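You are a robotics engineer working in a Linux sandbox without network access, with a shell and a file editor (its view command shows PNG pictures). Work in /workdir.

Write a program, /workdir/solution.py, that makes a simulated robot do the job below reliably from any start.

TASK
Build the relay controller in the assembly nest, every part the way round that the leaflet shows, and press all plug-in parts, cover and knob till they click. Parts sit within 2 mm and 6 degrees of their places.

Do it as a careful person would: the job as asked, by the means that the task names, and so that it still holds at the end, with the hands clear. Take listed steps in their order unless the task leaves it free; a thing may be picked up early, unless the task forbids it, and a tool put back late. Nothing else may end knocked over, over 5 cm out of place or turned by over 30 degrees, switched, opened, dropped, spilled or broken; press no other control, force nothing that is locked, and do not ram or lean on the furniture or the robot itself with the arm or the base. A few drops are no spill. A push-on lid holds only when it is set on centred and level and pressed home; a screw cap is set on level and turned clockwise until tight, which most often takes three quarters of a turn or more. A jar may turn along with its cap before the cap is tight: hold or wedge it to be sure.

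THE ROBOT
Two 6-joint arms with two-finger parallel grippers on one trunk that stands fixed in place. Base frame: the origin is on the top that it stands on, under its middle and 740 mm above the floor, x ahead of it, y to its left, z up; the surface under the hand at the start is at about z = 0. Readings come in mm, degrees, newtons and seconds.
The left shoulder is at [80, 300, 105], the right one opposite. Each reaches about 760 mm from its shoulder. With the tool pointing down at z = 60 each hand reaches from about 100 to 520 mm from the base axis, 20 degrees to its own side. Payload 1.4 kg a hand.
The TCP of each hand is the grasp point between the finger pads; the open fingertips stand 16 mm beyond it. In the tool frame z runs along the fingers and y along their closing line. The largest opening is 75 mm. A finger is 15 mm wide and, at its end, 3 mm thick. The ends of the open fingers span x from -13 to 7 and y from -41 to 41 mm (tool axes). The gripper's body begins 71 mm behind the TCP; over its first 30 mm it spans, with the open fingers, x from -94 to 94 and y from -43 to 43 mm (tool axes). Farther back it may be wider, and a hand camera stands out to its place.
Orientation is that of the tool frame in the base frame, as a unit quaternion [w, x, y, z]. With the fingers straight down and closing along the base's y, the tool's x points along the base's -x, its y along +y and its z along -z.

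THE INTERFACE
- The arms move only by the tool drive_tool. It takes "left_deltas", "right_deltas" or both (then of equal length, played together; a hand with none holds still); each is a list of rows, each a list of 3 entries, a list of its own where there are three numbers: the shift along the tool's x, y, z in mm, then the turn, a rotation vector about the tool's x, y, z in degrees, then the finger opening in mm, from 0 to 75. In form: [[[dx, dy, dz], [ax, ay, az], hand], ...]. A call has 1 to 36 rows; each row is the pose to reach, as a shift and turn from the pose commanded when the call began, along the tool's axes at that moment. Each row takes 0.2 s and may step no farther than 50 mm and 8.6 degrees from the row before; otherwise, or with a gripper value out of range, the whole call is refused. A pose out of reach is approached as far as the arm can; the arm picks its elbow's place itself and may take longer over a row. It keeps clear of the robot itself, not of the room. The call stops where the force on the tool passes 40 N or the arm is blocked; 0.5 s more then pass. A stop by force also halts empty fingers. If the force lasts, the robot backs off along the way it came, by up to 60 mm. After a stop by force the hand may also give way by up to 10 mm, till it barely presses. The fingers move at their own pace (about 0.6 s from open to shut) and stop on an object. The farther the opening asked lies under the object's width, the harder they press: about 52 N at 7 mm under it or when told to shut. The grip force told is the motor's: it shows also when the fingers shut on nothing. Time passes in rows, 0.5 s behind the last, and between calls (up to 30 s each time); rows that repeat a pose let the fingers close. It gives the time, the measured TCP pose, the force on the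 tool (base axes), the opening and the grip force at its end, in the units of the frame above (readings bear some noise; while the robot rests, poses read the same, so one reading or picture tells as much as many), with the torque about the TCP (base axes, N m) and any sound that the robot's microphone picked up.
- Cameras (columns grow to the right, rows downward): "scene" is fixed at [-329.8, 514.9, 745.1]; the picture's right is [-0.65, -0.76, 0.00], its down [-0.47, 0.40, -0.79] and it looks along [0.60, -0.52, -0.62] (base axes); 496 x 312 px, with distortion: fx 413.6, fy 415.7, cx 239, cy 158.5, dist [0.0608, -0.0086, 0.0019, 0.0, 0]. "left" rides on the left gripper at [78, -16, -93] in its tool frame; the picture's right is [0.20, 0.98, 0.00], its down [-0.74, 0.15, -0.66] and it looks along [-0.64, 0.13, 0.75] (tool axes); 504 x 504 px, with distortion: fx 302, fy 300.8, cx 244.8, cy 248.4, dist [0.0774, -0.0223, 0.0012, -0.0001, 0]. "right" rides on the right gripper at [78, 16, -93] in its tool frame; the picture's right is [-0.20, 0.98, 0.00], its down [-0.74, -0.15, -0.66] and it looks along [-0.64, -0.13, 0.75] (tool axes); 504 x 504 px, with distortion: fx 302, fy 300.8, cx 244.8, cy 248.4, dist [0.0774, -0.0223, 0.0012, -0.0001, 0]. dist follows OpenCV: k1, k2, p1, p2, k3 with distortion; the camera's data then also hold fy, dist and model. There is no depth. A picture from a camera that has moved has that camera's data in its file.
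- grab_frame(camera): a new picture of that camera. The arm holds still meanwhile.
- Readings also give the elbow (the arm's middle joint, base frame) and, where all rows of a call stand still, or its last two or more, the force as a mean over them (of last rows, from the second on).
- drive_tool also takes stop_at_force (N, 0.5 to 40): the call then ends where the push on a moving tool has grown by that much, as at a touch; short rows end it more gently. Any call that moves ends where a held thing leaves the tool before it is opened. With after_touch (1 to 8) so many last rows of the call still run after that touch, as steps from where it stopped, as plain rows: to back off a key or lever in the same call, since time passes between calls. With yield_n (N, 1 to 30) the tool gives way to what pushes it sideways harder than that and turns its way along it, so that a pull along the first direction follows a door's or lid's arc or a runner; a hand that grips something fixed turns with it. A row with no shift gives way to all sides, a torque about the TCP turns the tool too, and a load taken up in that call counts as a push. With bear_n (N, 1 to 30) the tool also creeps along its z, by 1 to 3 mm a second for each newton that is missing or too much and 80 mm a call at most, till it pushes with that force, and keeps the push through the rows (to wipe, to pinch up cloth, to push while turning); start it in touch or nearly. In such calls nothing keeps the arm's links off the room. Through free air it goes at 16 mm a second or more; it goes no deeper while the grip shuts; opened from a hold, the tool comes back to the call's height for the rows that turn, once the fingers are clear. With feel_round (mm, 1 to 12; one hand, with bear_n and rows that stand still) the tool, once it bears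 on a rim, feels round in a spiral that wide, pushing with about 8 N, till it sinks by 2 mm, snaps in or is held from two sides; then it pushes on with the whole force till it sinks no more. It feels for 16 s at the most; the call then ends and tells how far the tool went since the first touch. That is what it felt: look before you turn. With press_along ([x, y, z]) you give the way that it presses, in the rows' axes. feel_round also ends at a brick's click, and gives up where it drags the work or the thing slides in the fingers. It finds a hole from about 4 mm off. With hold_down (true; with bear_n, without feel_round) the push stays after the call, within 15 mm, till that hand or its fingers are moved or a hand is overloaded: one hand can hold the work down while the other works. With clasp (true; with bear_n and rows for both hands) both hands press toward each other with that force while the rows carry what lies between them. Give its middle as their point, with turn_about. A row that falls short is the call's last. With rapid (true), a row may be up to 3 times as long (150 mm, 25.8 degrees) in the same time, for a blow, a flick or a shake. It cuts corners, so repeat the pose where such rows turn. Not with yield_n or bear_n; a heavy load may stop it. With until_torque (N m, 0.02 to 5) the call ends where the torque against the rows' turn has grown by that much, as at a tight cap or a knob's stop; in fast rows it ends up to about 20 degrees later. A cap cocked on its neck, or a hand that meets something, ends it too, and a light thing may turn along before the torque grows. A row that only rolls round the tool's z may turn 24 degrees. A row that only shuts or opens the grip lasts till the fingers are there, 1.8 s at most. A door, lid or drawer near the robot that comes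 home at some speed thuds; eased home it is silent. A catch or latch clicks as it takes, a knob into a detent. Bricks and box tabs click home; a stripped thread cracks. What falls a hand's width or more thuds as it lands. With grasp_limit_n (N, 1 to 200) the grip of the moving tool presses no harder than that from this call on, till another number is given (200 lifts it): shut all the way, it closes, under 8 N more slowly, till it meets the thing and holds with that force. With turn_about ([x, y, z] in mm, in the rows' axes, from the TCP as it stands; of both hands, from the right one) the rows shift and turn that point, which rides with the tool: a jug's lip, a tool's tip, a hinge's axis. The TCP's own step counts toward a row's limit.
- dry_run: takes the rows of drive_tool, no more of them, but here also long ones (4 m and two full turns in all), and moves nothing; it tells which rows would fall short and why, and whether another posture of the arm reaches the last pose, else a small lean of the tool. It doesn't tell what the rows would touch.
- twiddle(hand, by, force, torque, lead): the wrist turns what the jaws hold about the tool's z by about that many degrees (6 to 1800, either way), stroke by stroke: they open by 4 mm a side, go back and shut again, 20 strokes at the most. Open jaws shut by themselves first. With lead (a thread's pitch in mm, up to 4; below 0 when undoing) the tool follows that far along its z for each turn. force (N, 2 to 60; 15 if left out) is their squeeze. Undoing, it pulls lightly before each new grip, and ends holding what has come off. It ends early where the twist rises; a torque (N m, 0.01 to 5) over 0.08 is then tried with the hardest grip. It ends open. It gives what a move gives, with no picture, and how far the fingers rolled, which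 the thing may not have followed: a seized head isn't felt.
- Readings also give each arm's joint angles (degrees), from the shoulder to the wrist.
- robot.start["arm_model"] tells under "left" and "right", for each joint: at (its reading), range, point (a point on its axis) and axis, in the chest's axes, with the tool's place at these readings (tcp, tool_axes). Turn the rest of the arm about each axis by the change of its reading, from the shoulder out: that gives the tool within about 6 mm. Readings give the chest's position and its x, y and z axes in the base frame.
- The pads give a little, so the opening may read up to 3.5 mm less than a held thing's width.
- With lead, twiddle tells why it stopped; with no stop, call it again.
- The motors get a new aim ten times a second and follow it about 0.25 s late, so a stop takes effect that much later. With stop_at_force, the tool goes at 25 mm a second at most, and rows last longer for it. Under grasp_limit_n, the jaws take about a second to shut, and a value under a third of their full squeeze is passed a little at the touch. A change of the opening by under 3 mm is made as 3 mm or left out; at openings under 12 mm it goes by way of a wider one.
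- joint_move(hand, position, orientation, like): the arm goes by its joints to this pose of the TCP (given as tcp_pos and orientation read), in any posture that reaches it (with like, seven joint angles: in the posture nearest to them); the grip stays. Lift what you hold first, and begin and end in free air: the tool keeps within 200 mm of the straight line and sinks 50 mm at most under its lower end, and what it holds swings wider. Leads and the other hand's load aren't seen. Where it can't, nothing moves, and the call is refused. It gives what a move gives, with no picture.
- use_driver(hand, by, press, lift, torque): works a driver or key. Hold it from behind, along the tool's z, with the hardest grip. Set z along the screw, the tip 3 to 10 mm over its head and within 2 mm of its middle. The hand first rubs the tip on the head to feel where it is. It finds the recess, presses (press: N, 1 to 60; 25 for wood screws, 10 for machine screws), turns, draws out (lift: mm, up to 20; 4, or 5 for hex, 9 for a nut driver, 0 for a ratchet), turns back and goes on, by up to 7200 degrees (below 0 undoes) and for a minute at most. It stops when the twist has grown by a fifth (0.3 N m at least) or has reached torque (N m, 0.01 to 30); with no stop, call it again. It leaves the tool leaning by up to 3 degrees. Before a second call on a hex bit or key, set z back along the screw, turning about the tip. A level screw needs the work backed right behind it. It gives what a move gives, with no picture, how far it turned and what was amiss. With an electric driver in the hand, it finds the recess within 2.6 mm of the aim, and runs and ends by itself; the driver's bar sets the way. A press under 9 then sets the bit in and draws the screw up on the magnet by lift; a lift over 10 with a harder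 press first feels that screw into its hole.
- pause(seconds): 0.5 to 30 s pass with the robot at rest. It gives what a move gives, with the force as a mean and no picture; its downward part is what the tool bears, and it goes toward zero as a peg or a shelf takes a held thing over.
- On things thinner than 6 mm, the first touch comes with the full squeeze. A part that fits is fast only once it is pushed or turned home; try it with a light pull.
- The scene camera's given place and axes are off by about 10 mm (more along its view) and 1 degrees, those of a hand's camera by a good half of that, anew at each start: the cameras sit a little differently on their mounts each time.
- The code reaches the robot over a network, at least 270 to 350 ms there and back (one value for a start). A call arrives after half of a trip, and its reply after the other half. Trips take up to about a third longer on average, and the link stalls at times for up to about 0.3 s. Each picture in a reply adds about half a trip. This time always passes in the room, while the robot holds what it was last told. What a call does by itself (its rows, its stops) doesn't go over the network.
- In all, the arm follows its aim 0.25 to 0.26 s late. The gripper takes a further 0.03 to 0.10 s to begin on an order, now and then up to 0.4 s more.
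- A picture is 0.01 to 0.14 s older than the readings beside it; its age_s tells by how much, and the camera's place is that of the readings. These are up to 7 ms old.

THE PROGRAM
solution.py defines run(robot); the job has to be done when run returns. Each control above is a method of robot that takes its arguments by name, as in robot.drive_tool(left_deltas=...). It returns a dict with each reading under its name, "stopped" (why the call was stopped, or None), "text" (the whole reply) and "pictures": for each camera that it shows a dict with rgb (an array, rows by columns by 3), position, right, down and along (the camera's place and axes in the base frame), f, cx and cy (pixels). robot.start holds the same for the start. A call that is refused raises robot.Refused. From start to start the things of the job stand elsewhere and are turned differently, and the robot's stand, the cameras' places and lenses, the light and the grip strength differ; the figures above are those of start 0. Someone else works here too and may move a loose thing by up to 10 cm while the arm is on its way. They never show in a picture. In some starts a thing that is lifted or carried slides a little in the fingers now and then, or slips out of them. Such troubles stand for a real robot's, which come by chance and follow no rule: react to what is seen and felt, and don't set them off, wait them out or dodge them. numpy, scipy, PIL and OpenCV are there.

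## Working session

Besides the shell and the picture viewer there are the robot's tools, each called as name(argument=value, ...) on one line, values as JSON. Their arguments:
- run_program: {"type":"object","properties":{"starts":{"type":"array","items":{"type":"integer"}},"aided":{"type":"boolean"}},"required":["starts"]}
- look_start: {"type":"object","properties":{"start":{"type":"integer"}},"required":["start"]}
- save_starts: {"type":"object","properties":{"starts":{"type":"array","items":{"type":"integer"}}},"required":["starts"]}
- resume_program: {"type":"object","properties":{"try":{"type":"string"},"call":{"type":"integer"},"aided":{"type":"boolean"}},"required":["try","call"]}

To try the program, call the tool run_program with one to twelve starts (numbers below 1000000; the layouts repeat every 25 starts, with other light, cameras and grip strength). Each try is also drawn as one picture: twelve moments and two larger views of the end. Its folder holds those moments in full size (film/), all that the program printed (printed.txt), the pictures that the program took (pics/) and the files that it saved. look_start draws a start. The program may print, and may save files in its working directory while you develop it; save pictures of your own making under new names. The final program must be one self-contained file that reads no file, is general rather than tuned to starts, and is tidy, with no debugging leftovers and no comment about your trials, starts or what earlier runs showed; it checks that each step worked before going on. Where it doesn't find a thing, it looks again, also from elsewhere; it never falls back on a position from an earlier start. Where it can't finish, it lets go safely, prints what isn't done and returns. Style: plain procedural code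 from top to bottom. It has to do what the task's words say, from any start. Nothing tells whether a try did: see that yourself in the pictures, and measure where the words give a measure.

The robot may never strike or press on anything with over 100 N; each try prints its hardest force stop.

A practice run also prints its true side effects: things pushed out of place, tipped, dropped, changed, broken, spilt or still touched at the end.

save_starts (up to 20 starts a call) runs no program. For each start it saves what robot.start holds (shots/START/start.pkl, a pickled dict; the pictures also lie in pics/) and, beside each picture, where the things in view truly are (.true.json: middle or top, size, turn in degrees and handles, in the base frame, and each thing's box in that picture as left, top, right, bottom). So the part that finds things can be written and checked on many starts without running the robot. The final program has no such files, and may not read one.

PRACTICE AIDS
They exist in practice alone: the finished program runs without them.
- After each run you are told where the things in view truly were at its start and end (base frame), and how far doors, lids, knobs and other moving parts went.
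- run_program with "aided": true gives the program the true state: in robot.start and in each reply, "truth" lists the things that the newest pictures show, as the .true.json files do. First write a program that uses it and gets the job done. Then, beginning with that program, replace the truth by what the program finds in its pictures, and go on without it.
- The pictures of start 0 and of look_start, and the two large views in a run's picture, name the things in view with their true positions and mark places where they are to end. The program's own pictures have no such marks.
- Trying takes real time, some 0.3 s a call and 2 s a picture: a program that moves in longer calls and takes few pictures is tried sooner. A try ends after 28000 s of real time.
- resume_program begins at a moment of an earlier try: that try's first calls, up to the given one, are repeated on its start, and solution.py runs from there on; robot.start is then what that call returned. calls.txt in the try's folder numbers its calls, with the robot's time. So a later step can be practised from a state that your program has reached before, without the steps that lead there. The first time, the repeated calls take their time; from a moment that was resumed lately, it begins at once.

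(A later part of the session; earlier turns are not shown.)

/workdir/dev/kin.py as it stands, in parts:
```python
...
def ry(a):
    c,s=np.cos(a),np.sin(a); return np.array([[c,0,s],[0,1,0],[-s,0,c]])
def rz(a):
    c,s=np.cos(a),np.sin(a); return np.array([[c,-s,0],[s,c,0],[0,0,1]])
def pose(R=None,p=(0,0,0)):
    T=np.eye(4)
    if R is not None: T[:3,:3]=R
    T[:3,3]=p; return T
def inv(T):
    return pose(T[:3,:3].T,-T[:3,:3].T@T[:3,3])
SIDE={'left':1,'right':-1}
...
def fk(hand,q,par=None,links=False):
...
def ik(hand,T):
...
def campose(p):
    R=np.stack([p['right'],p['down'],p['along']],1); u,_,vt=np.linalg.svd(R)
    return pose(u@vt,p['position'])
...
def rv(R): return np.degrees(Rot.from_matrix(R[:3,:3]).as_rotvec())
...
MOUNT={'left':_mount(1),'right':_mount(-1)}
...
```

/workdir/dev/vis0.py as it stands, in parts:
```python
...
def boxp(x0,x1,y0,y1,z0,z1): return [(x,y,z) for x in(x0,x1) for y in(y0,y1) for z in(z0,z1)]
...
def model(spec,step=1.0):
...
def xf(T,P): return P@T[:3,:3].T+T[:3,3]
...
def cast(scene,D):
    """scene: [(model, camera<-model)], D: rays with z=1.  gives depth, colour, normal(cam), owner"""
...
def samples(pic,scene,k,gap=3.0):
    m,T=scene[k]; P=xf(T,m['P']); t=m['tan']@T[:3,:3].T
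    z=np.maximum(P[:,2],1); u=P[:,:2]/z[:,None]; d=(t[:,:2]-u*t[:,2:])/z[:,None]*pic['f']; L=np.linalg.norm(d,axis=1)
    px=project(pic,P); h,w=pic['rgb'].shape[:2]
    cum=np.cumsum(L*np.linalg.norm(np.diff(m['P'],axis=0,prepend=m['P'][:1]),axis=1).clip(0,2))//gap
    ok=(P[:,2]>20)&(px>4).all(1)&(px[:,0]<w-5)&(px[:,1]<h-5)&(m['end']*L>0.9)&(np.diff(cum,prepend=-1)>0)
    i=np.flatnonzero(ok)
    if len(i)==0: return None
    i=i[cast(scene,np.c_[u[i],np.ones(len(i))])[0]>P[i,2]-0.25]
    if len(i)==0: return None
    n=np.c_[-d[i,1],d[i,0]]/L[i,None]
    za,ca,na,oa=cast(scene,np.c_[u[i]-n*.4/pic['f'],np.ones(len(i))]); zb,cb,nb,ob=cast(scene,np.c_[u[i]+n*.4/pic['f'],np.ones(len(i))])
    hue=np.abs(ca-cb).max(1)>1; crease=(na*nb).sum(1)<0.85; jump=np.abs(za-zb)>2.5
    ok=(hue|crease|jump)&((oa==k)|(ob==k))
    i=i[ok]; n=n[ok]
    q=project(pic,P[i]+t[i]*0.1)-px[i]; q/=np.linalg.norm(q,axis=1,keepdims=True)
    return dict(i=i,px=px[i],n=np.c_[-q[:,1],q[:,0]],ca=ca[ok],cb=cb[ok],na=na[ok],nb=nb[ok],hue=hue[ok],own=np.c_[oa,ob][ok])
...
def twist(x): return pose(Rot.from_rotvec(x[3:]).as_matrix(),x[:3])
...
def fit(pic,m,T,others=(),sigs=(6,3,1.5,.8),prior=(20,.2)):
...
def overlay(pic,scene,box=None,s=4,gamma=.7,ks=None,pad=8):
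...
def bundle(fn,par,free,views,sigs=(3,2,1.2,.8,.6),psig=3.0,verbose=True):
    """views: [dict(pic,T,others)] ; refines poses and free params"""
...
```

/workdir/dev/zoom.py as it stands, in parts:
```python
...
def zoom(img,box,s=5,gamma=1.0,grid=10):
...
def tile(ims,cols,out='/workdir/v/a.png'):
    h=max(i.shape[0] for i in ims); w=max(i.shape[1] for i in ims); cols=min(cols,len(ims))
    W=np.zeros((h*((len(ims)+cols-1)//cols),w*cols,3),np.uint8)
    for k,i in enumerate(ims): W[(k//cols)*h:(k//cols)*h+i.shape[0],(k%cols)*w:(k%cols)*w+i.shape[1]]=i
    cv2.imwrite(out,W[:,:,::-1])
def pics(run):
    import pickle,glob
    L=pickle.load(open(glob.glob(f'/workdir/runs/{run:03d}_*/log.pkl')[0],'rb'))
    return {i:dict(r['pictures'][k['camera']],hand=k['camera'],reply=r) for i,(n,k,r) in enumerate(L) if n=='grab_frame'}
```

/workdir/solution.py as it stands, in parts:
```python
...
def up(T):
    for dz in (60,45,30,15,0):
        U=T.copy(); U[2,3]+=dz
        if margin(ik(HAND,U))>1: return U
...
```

View /workdir/v/a.png

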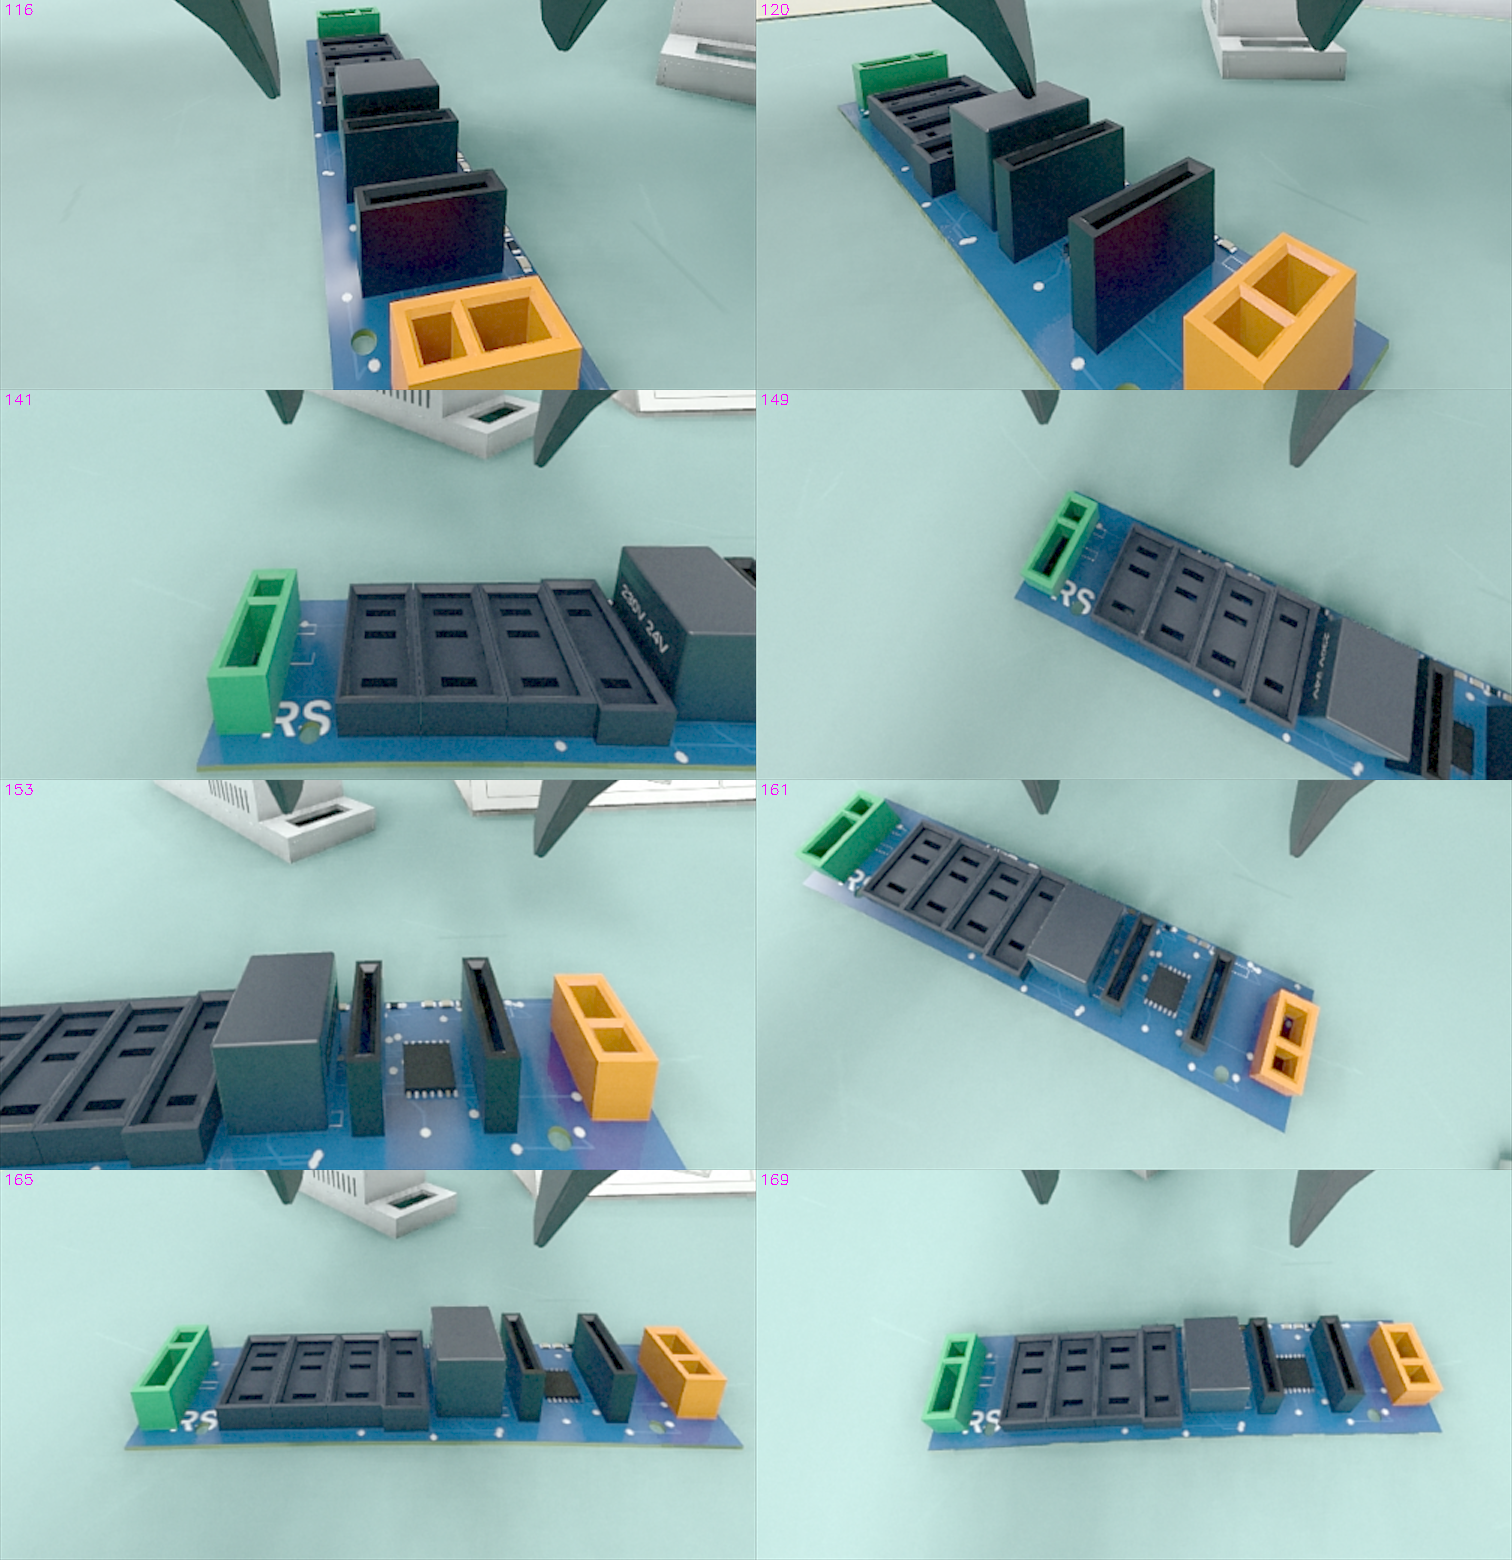

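View /workdir/v/b.png

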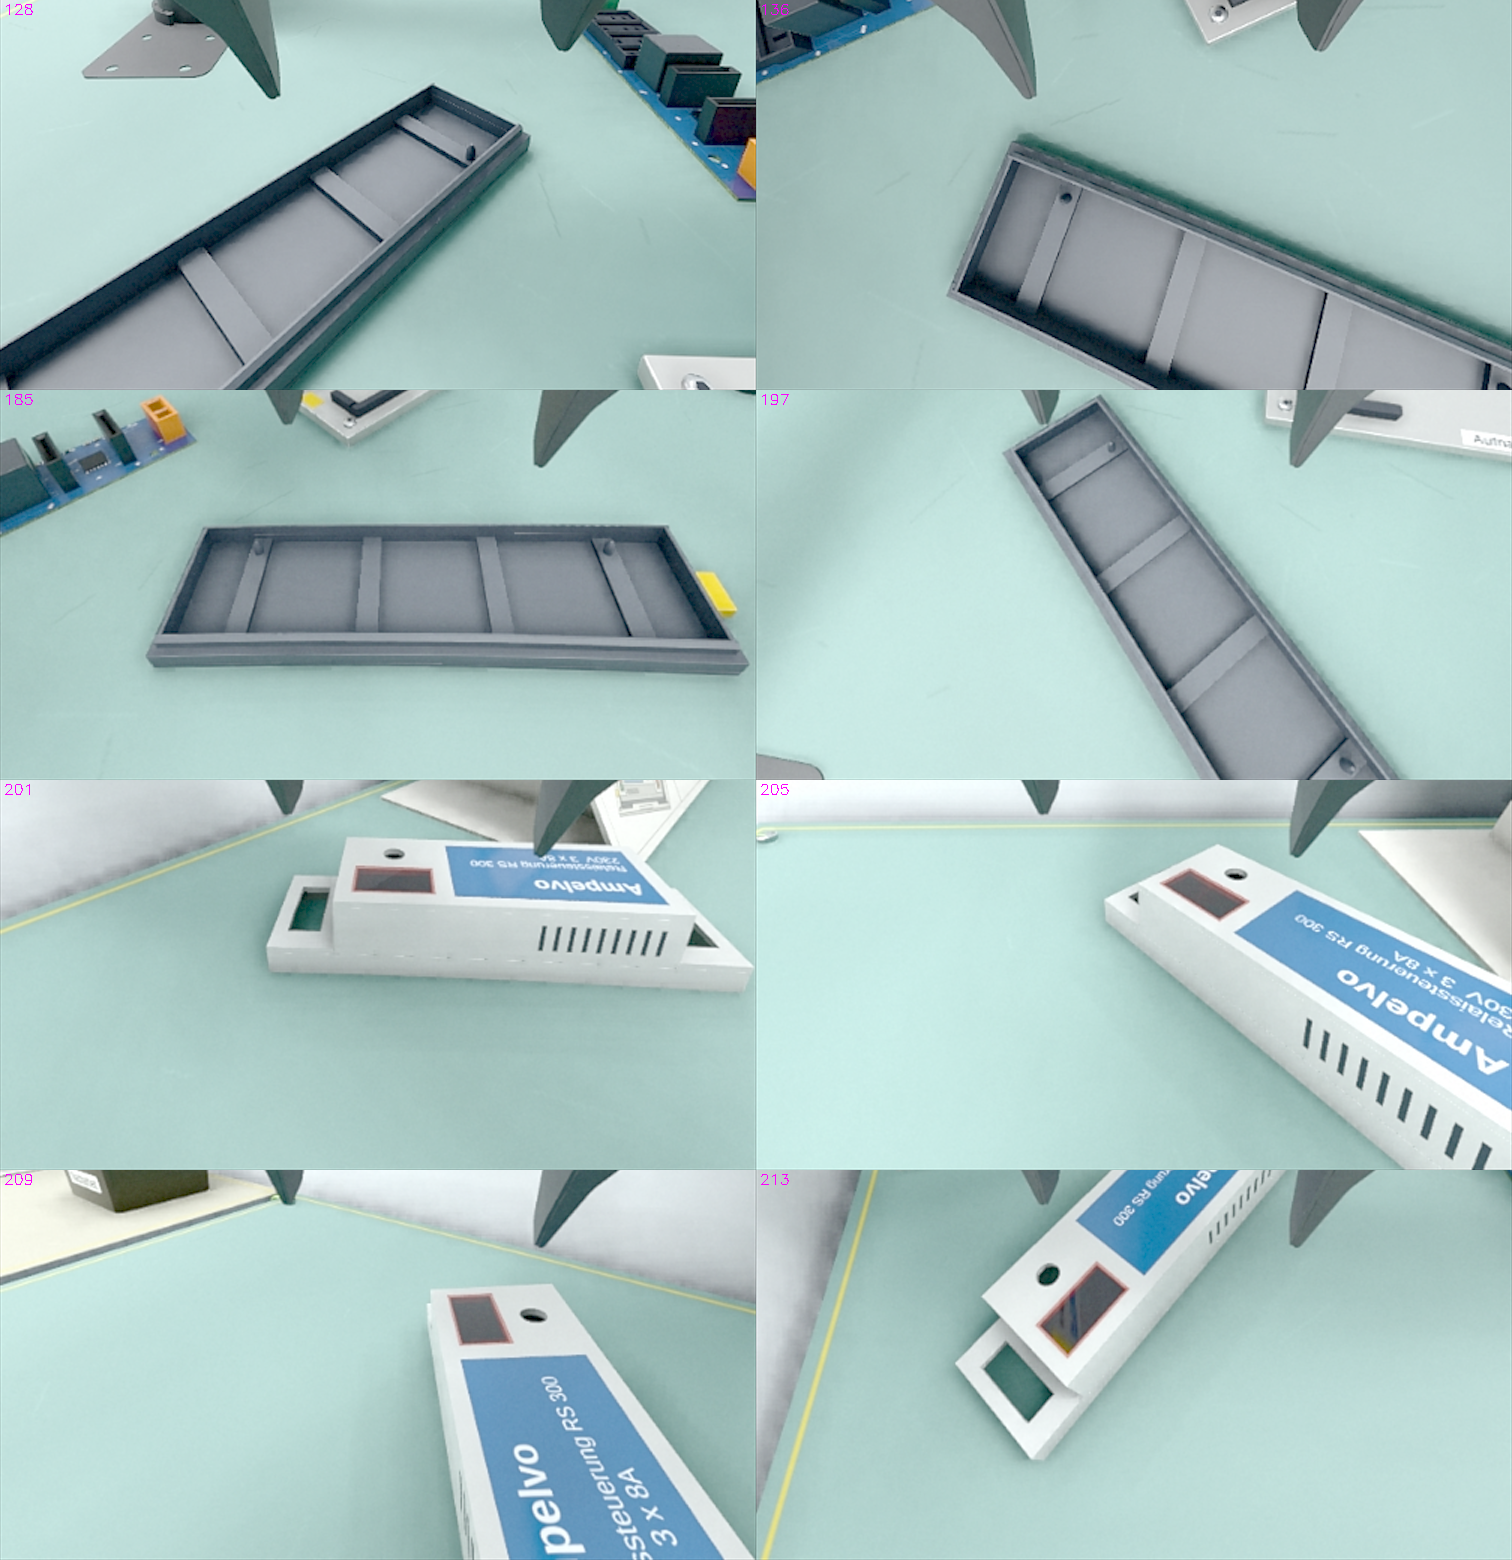

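```bash
cd /workdir
cd dev; cat > m_nest.py <<'E'
from vis0 import *
DK=(40,44,55); AL=(190,190,188); YE=(225,195,20)
def nest(p):
    g=lambda *k:[p[i] for i in k]
    L,W,H,h,yi,yo,xs,xe,xi,xo,c,cz,yg,ye=g('L','W','H','h','yi','yo','xs','xe','xi','xo','c','cz','yg','ye')
    S=[(boxp(-L+p['dx'],L+p['dx'],-W,W,0,H),AL),(boxp(-p['m0'],-p['m1'],-p['mw'],p['mw'],H-1,H+.05),YE),(boxp(-p['lx'],p['lx'],-p['l0'],-p['l1'],H-1,H+.05),(235,235,235))]
    prof=lambda a,b:[(a,H),(b,H),(b,H+h),(a+c,H+h),(a,H+h-cz)]
    for sx in(-1,1):
        for sy in(-1,1):
            S.append(([(sx*x,sy*y,z) for x in(xs,xe) for y,z in prof(yi,yo)],DK))
    S.append(([(x,y,z) for y in(-ye,ye) for x,z in prof(xi,xo)],DK))
    for sy in(-1,1): S.append(([(-x,sy*y,z) for y in(yg,ye) for x,z in prof(xi,xo)],DK))
    return S
NP=dict(L=123,W=44,H=8,h=7,yi=28.6,yo=36,xs=66,xe=110,xi=102.6,xo=110,c=2.5,cz=3.5,yg=10,ye=28.6,dx=0,m0=119,m1=109,mw=8,lx=25,l0=42,l1=32)
E
python3 - <<'E'
from zoom import *
from m_nest import *
import time
np.set_printoptions(precision=2,suppress=True,linewidth=200)
P=pics(7); m=model(nest(NP)); W=pose(rz(-np.pi/2),[300,-60,0]); ims=[]
for i in (217,221,225,229,233,237,241,246,250,254,258,262,266,270):
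    pic=P[i]; T0=inv(campose(pic))@W; t=time.time()
    T,q=fit(pic,m,T0,sigs=(14,10,6,3,1.5,.8)); E=campose(pic)@T
    print(i,round(q,2),E[:3,3],rv(E@inv(W)),round(time.time()-t,2))
    ims.append(overlay(pic,[(m,T)],(0,0,504,330),1,1))
tile(ims,3)
E
```

```text
217 0.45 [297.1  -59.82  14.11] [-6.96  1.99 -0.26] 0.05
221 0.56 [287.74 -68.64   8.23] [ -4.52 -10.11  -0.31] 0.05
225 0.53 [297.36 -80.71  14.25] [-4.13  4.73 -1.59] 0.07
229 0.62 [317.27 -85.48  -3.01] [-3.   -3.39 -0.54] 0.07
233 0.67 [305.83 -73.08  -6.37] [-3.09  1.25 -0.24] 0.05
237 0.67 [309.46 -75.76   1.18] [-3.23  0.08 -0.46] 0.05
241 0.67 [311.87 -81.18   7.11] [-3.89  2.05 -1.1 ] 0.04
246 0.79 [313.76 -70.45  12.26] [ 2.31 -0.28  0.34] 0.03
250 0.77 [310.62 -63.33  12.31] [2.42 0.85 0.05] 0.04
254 0.56 [306.12 -57.37   4.41] [-0.56 -4.35 -2.  ] 0.06
258 0.49 [297.16 -69.42   9.18] [ 2.52 -0.08 -0.05] 0.11
262 0.62 [301.52 -65.46  13.27] [ 1.06  1.16 -0.23] 0.06
266 0.68 [300.06 -56.26  18.98] [ 2.17 -1.44 -0.05] 0.05
270 0.71 [297.81 -55.91  20.73] [2.52 0.57 0.23] 0.04
```

View /workdir/v/a.png

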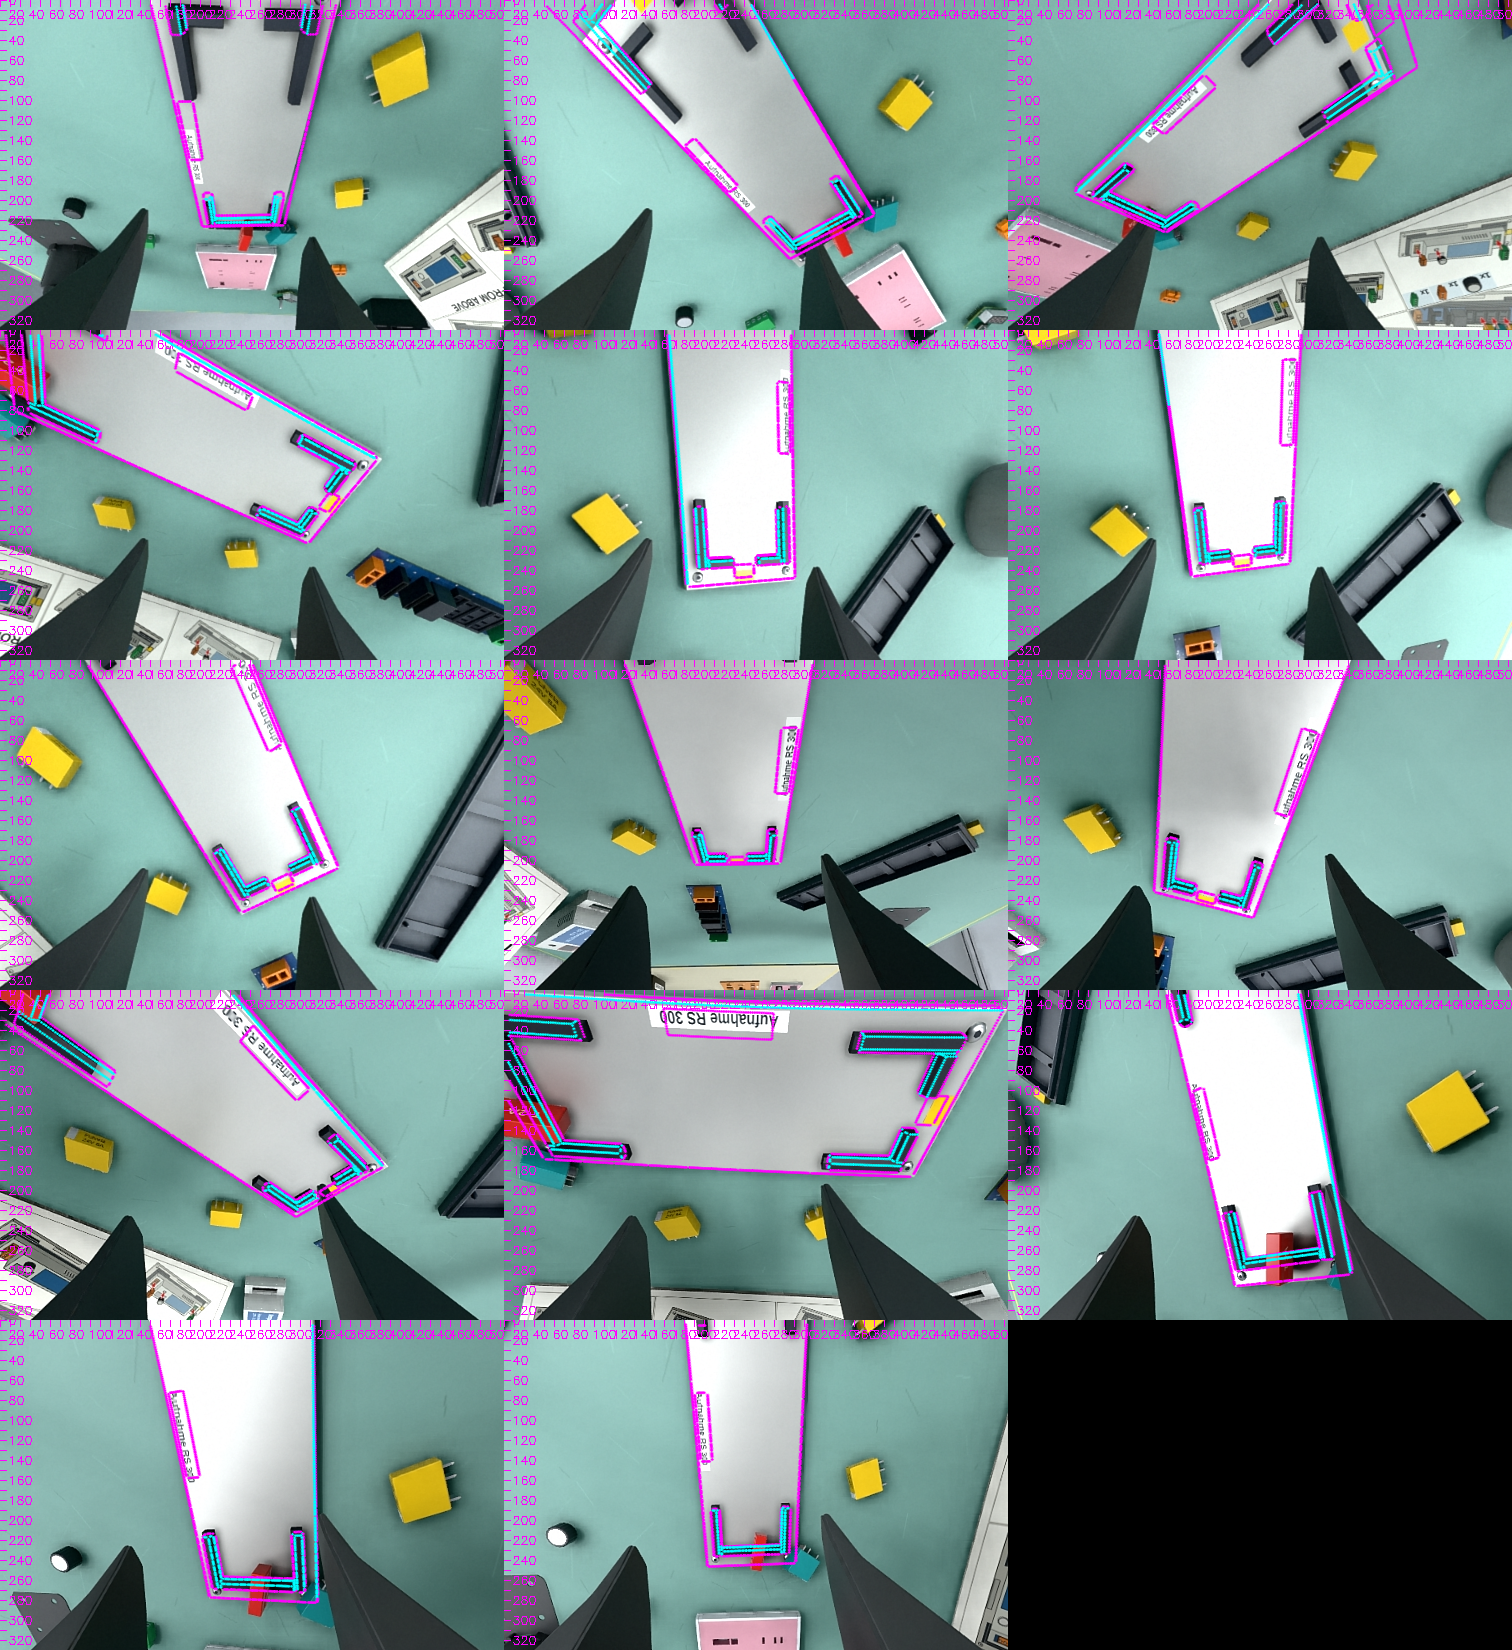

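```bash
cd /workdir/dev; cat >> vis0.py <<'E'
def multi(pic,m,T0,n=25,dp=12,dr=2,sigs=(8,5,3,1.5,.8),seed=0,others=()):
    rg=np.random.default_rng(seed); best=(T0,-1)
    for k in range(n):
        T=T0@twist(np.r_[rg.normal(0,dp,3),np.radians(rg.normal(0,dr,3))]*(k>0))
        r=fit(pic,m,T,others,sigs)
        if r[1]>best[1]: best=r
    return best
E
python3 - <<'E'
from zoom import *
from m_nest import *
import pickle
np.set_printoptions(precision=2,suppress=True,linewidth=200)
NP.update(xs=62,lx=30,l0=42.5,l1=33)
m=model(nest(NP)); W=pose(rz(-np.pi/2),[305,-68,5]); V=[]
for run,ids in ((7,(217,221,225,229,233,237,241,246,250,254,258,262,266,270)),(6,(55,57,59,61,63,65,67,69,71))):
    P=pics(run)
    for i in ids:
        T,q=multi(P[i],m,inv(campose(P[i]))@W); V.append(dict(pic=P[i],T=T,id=(run,i)))
par=NP
for k in range(3):
    par=bundle(nest,par,[f for f in NP if f not in('xi','ye','cz')],V)
    m=model(nest(par))
    for v in V: v['T'],q=multi(v['pic'],m,v['T'],6,5,1)
for v in V:
    E=campose(v['pic'])@v['T']; print(v['id'],E[:3,3],rv(E@inv(W)))
pickle.dump((par,[(v['id'],v['T']) for v in V]),open('nest.pkl','wb'))
tile([overlay(V[k]['pic'],[(m,V[k]['T'])],b,4,.6) for k,b in((15,(330,50,504,200)),(21,(20,60,200,210)))],2)
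E
```

```text
L=124.51(0.04) W=44.74(0.02) H=0.10(0.02) h=7.13(0.03) yi=28.64(0.02) yo=35.97(0.02) xs=62.06(0.03) xe=109.83(0.06) xo=109.96(0.04) c=-1.16(0.03) yg=10.07(0.04) dx=-0.10(0.02) m0=122.99(0.09) m1=113.04(0.08) mw=7.96(0.07) lx=32.10(0.04) l0=44.64(0.02) l1=34.79(0.02)
q [[0.69, 0.8, 0.59, 0.81, 0.8, 0.8, 0.85, 0.88, 0.88, 0.84, 0.81, 0.7, 0.72, 0.82, 0.82, 0.8, 0.88, 0.71, 0.84, 0.74, 0.81, 0.79, 0.79], [0.36, 0.18, 0.28, 0.25, 0.21, 0.2, 0.18, 0.18, 0.17, 0.23, 0.22, 0.26, 0.25, 0.19, 0.15, 0.26, 0.17, 0.24, 0.17, 0.24, 0.19, 0.19, 0.17]]
L=124.48(0.04) W=44.73(0.02) H=0.11(0.02) h=7.21(0.03) yi=28.62(0.02) yo=35.94(0.02) xs=62.04(0.03) xe=109.72(0.06) xo=109.81(0.04) c=-1.09(0.03) yg=10.07(0.04) dx=-0.07(0.02) m0=122.80(0.07) m1=112.95(0.07) mw=7.93(0.06) lx=32.09(0.04) l0=44.63(0.02) l1=34.77(0.02)
q [[0.78, 0.81, 0.8, 0.81, 0.81, 0.8, 0.85, 0.88, 0.89, 0.84, 0.8, 0.69, 0.73, 0.82, 0.83, 0.8, 0.89, 0.71, 0.84, 0.74, 0.81, 0.79, 0.79], [0.25, 0.19, 0.23, 0.23, 0.21, 0.19, 0.19, 0.17, 0.15, 0.22, 0.22, 0.26, 0.25, 0.18, 0.14, 0.25, 0.17, 0.22, 0.17, 0.25, 0.19, 0.19, 0.17]]
L=124.47(0.04) W=44.72(0.02) H=0.11(0.02) h=7.22(0.03) yi=28.61(0.02) yo=35.94(0.02) xs=62.03(0.03) xe=109.72(0.05) xo=109.79(0.04) c=-1.06(0.03) yg=10.06(0.04) dx=-0.07(0.02) m0=122.79(0.07) m1=112.93(0.07) mw=7.93(0.06) lx=32.08(0.04) l0=44.62(0.02) l1=34.77(0.02)
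q [[0.78, 0.81, 0.8, 0.81, 0.81, 0.8, 0.85, 0.88, 0.89, 0.84, 0.8, 0.69, 0.73, 0.82, 0.83, 0.8, 0.89, 0.72, 0.84, 0.74, 0.81, 0.79, 0.79], [0.25, 0.19, 0.23, 0.23, 0.21, 0.19, 0.19, 0.17, 0.15, 0.21, 0.22, 0.27, 0.26, 0.18, 0.14, 0.24, 0.16, 0.22, 0.17, 0.25, 0.19, 0.19, 0.17]]
(7, 217) [295.57 -92.45  18.56] [-3.35 -0.82 -1.02]
(7, 221) [287.45 -89.98   7.  ] [-3.15  0.93 -0.76]
(7, 225) [302.07 -97.3   13.17] [-2.96  0.56 -0.94]
(7, 229) [312.04 -88.38  13.11] [-3.27  0.32 -0.81]
(7, 233) [306.73 -72.22   3.05] [-2.94 -0.63 -0.24]
(7, 237) [308.9  -74.63   6.51] [-3.38 -0.39 -0.46]
(7, 241) [312.16 -80.34  10.72] [-3.26 -0.85 -0.94]
(7, 246) [313.88 -67.8   17.77] [ 2.43 -0.41  0.4 ]
(7, 250) [310.81 -61.9   17.41] [2.55 0.56 0.09]
(7, 254) [303.24 -71.08  17.16] [2.48 0.4  0.22]
(7, 258) [297.02 -69.77  16.9 ] [ 2.57  0.32 -0.01]
(7, 262) [303.53 -64.93  24.97] [ 1.68 -1.17 -0.63]
(7, 266) [299.72 -57.1   24.96] [ 2.04 -0.95 -0.04]
(7, 270) [297.85 -57.11  24.45] [ 2.16 -0.78  0.2 ]
(6, 55) [308.7  -59.24   9.1 ] [ 2.46 -0.34  0.17]
(6, 57) [306.42 -57.18   8.02] [2.42 0.31 0.2 ]
(6, 59) [305.48 -55.09   7.49] [ 2.14 -0.13 -0.14]
(6, 61) [307.18 -55.82  10.07] [2.06 0.43 0.2 ]
(6, 63) [305.71 -61.66   7.7 ] [ 2.73 -0.23 -0.32]
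(6, 65) [307.62 -62.37   8.58] [ 1.97 -0.84 -0.28]
(6, 67) [305.81 -59.71   8.24] [2.68 0.22 0.05]
(6, 69) [306.94 -62.62   6.25] [ 2.32  0.18 -0.24]
(6, 71) [299.41 -58.78   2.83] [ 2.03  0.77 -0.16]
```

View /workdir/v/a.png

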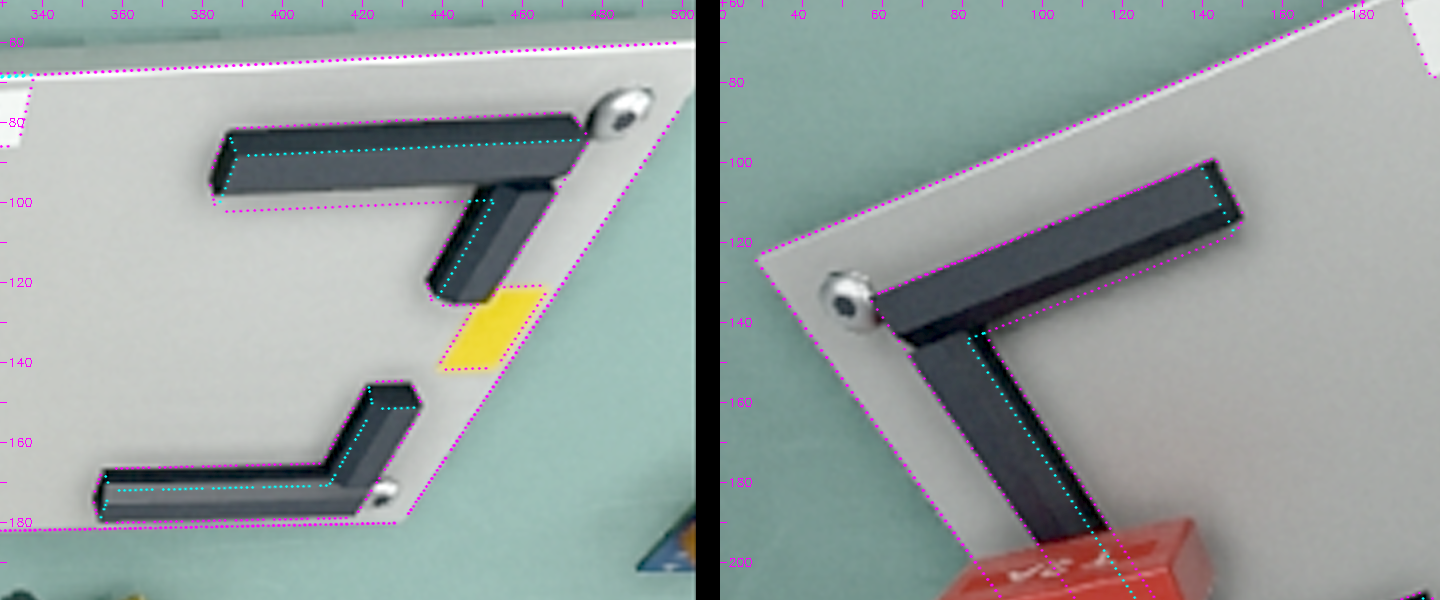

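```bash
cd /workdir/dev; python3 - <<'E'
s=open('vis0.py').read()
s=s.replace("""    ok=(hue|crease|jump)&((oa==k)|(ob==k))
""","""    far=np.where(hue,1.4,3.0)[:,None]/pic['f']
    alone=(np.abs(cast(scene,np.c_[u[i]-n*far,np.ones(len(i))])[1]-ca).max(1)<1)&(np.abs(cast(scene,np.c_[u[i]+n*far,np.ones(len(i))])[1]-cb).max(1)<1)
    ok=(hue|crease|jump)&((oa==k)|(ob==k))&alone
""")
open('vis0.py','w').write(s)
s=open('m_nest.py').read()
s=s.replace("-W,W,0,H),AL)","-W,W,H-.1,H),AL)").replace("H-1,H+.05","H-.05,H+.05")
s+="NP.update(L=124.5,W=44.7,h=7.2,xs=62,xe=109.8,xo=109.8,m0=122.8,m1=113,lx=32,l0=44.6,l1=34.8,c=2.5,cz=4)\n"
open('m_nest.py','w').write(s)
E
python3 - <<'E'
from zoom import *
from m_nest import *
import pickle
np.set_printoptions(precision=2,suppress=True,linewidth=200)
_,L=pickle.load(open('nest.pkl','rb')); PP={6:pics(6),7:pics(7)}
V=[dict(pic=PP[r][i],T=T@pose(None,[0,0,-8]),id=(r,i)) for (r,i),T in L]
par=bundle(nest,NP,[f for f in NP if f not in('xi','ye','H','dx')],V,sigs=(1.5,1,.8,.6,.6))
m=model(nest(par))
pickle.dump((par,[(v['id'],v['T']) for v in V]),open('nest2.pkl','wb'))
from scipy.optimize import least_squares
def tau(hand,q):
    T,L=fk(hand,q,links=True); s=SIDE[hand]
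    com=[(L[0]+L[1])/2,(L[1]+L[2])/2,(L[2]+L[3])/2,xf(T,np.array([-44,0,-130.])),xf(T,np.array([-44,0,-80.]))]; ms=[1.2,.8,.4,.4,.6]
    ax=rz(-s*q[0])@[0,1,0]; a5=rz(-s*q[0])@ry(q[1]+q[2]+q[3])@[-s,0,0]
    f=lambda p,a,k:sum(mm*np.cross(c-p,[0,0,-9.81e-3])@a for c,mm in zip(com[k:],ms[k:]))
    return np.array([0,f(L[0],ax,0),f(L[1],ax,1),f(L[2],ax,2),f(L[3],a5,3),0])
for run,hand in((7,'left'),(7,'right'),(6,'right')):
    U=[v for v in V if v['id'][0]==run and v['pic']['hand']==hand]
    for v in U:
        q=ik(hand,campose(v['pic'])@inv(MOUNT[hand])); v['q']=q; E=campose(v['pic'])@v['T']
        print(v['id'],np.degrees(q).round(0),tau(hand,q)[1:5],E[:3,3],rv(E@rz(np.pi/2).repeat(1,0) if 0 else E[:3,:3]@rz(np.pi/2)))
    def res(x):
        o=[]
        for v in U:
            E=inv(pose(rz(np.radians(x[14]-90)),[300+x[12],-60+x[13],0]))@fk(hand,v['q']+np.radians(x[:6]))@MOUNT[hand]@twist(np.r_[x[6:9],np.radians(x[9:12])])@v['T']
            o+=list(E[:3,3])+list(rv(E)*3)
        return np.r_[o,x[:6]/5,x[6:9]/10,x[9:12]/1,x[12:]/[5,50,1]]
    r=least_squares(res,np.zeros(15)); print(run,hand,r.x); print((r.fun[:6*len(U)].reshape(-1,6)/[1,1,1,3,3,3]))
E
```

```text
L=124.70(0.03) W=44.79(0.01) h=7.27(0.03) yi=28.57(0.02) yo=35.98(0.02) xs=62.13(0.03) xe=109.98(0.06) xo=109.95(0.03) c=2.43(0.02) cz=2.54(0.04) yg=10.09(0.05) m0=123.05(0.05) m1=113.13(0.05) mw=7.94(0.04) lx=32.15(0.03) l0=44.80(0.02) l1=34.81(0.02)
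q [[0.74, 0.82, 0.84, 0.83, 0.82, 0.78, 0.84, 0.89, 0.88, 0.86, 0.83, 0.69, 0.71, 0.81, 0.85, 0.84, 0.89, 0.79, 0.84, 0.72, 0.84, 0.82, 0.78], [0.25, 0.17, 0.22, 0.22, 0.22, 0.19, 0.15, 0.17, 0.13, 0.19, 0.2, 0.25, 0.25, 0.18, 0.14, 0.23, 0.16, 0.2, 0.17, 0.24, 0.16, 0.21, 0.17]]
(7, 217) [ 48.  11.  93.  55.  71. -50.] [6.34 5.   0.54 0.2 ] [295.7  -91.89  10.65] [-3.49 -0.82 -1.02]
(7, 221) [ 68.  23.  76.  71.  97. -72.] [ 7.49  4.7   0.27 -0.07] [287.28 -90.57  -1.22] [-3.13  0.49 -0.74]
(7, 225) [59. 22. 75. 66. 96.  6.] [ 7.55  4.87  0.45 -0.07] [302.12 -97.94   5.06] [-2.88  0.58 -0.9 ]
(7, 229) [52. 23. 73. 73. 94. 64.] [ 7.56  4.71  0.3  -0.04] [312.11 -88.85   5.03] [-3.3   0.31 -0.85]
(7, 233) [ 21.  24.  97.  65.  48. 100.] [ 7.05  4.09 -0.15  0.44] [307.39 -73.01  -3.11] [-2.89 -2.03 -0.26]
(7, 237) [ 34.  28.  74.  82.  68. 111.] [ 7.74  4.36 -0.1   0.25] [308.89 -75.15  -1.68] [-3.35 -0.5  -0.45]
(7, 241) [36. 22. 82. 70. 71. 85.] [7.29 4.6  0.15 0.21] [312.32 -80.89   2.65] [-3.25 -0.09 -0.96]
7 left [-0.35  1.49 -2.43  3.74  1.73 -0.53  6.02 -8.12 -7.12 -0.35 -0.16 -0.26  2.32 -9.94 -0.6 ]
[[-1.95  0.74  1.86  0.07 -0.69  0.01]
 [-0.17  0.55  1.16 -0.39  0.1  -0.  ]
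 [ 0.57 -0.01  0.86 -0.45  0.05  0.02]
 [ 0.47  0.78  0.07 -0.26 -0.11 -0.01]
 [ 0.45 -0.36 -1.71  0.52 -0.08  0.16]
 [-0.81 -1.08 -2.31 -0.48 -0.15 -0.06]
 [ 1.44 -0.53  0.15 -0.66 -0.13 -0.18]]
(7, 246) [ 32.  -4. 107.  61.  66. -66.] [4.37 4.86 0.41 0.25] [313.97 -67.24   9.67] [ 2.44 -0.33  0.38]
(7, 250) [ 55.  13.  89.  71.  91. -62.] [ 6.28  4.6   0.15 -0.01] [310.76 -61.41   9.24] [2.55 0.7  0.08]
(7, 254) [ 49.   3. 101.  58.  93.  -6.] [ 5.35  4.92  0.47 -0.04] [303.29 -70.65   9.1 ] [2.46 0.38 0.19]
(7, 258) [44. 20. 84. 70. 96. 31.] [ 7.07  4.6   0.15 -0.07] [297.08 -69.43   8.83] [ 2.57  0.32 -0.01]
(7, 262) [  4.  13. 109.  73.  53.  98.] [ 5.48  3.88 -0.36  0.38] [303.47 -64.61  16.55] [ 1.68 -1.04 -0.62]
(7, 266) [ 19.  12.  99.  76.  70. 105.] [ 5.76  4.25 -0.17  0.22] [299.87 -56.76  17.19] [ 2.15 -1.37 -0.12]
(7, 270) [ 19.  -7. 102.  76.  71. 100.] [3.73 4.64 0.24 0.2 ] [297.99 -56.77  16.1 ] [ 2.23 -0.42  0.22]
7 right [ 0.05  0.85 -1.22  2.08  1.7  -0.4  10.37 -4.22 10.69 -0.08  0.13 -0.2   3.24 -9.34  0.54]
[[-0.09 -0.34 -0.07  0.07  0.22 -0.01]
 [ 0.57  0.29  0.56 -0.26  0.21  0.08]
 [-0.08  0.47  0.76 -0.09 -0.02 -0.21]
 [ 0.5   0.02 -0.29 -0.32  0.04 -0.02]
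 [ 0.82 -0.95 -1.84 -0.25  0.05 -0.11]
 [-1.39 -0.49  0.64  0.43  0.07  0.25]
 [-0.32  1.13  0.61 -0.47 -0.03  0.08]]
(6, 55) [25.  3. 97. 73. 78. 58.] [5.05 4.63 0.19 0.13] [308.86 -58.85   0.9 ] [ 2.52 -0.22  0.19]
(6, 57) [ 47.   4.  99.  66. 101.  36.] [ 5.26  4.74  0.29 -0.12] [306.57 -56.82  -0.15] [2.45 0.29 0.2 ]
(6, 59) [ 42.   6.  94.  72.  82. -59.] [5.46 4.64 0.19 0.09] [305.51 -54.51  -0.66] [ 2.11  0.09 -0.12]
(6, 61) [ 43.  -5. 112.  53.  89. -13.] [4.36 4.97 0.52 0.01] [307.26 -55.22   1.97] [2.01 0.43 0.19]
(6, 63) [ 35.  11.  90.  81.  89. 108.] [ 5.74  4.41 -0.04  0.01] [305.75 -61.5   -0.54] [ 2.8  -0.33 -0.3 ]
(6, 65) [ 16.   8.  96.  80.  69. 110.] [ 5.37  4.33 -0.12  0.23] [307.75 -61.97   0.77] [ 2.08 -1.32 -0.35]
(6, 67) [ 46.   1. 101.  71. 102.  99.] [ 4.72  4.63  0.18 -0.13] [305.85 -59.44   0.2 ] [2.78 0.32 0.1 ]
(6, 69) [28. 26. 85. 73. 80. 36.] [ 7.52  4.31 -0.11  0.11] [306.97 -62.28  -1.87] [ 2.36  0.19 -0.23]
(6, 71) [ 63.  22.  92.  72. 104. -68.] [ 6.89  4.21 -0.17 -0.16] [299.31 -58.42  -5.3 ] [ 2.04  0.75 -0.16]
6 right [ -0.08  -0.22   0.93   0.87   1.55  -0.43   0.85  -0.12  -6.15  -0.42  -0.03  -0.08   1.27 -11.58   0.23]
[[-0.65 -0.2  -0.71 -0.22  0.1   0.1 ]
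 [-1.06 -0.02  0.19  0.16  0.04  0.06]
 [ 0.17  1.17 -0.26 -0.09  0.33 -0.16]
 [-0.25  0.45  0.2  -0.12 -0.02 -0.22]
 [ 0.91  0.18 -0.31 -0.15  0.22 -0.07]
 [ 0.82 -0.36 -0.9   0.18 -0.11  0.06]
 [-0.6   0.89  0.1  -0.25  0.07 -0.  ]
 [ 0.85 -1.74  0.17 -0.46  0.11  0.04]
 [-0.18 -0.32  1.84 -0.37  0.25  0.21]]
```

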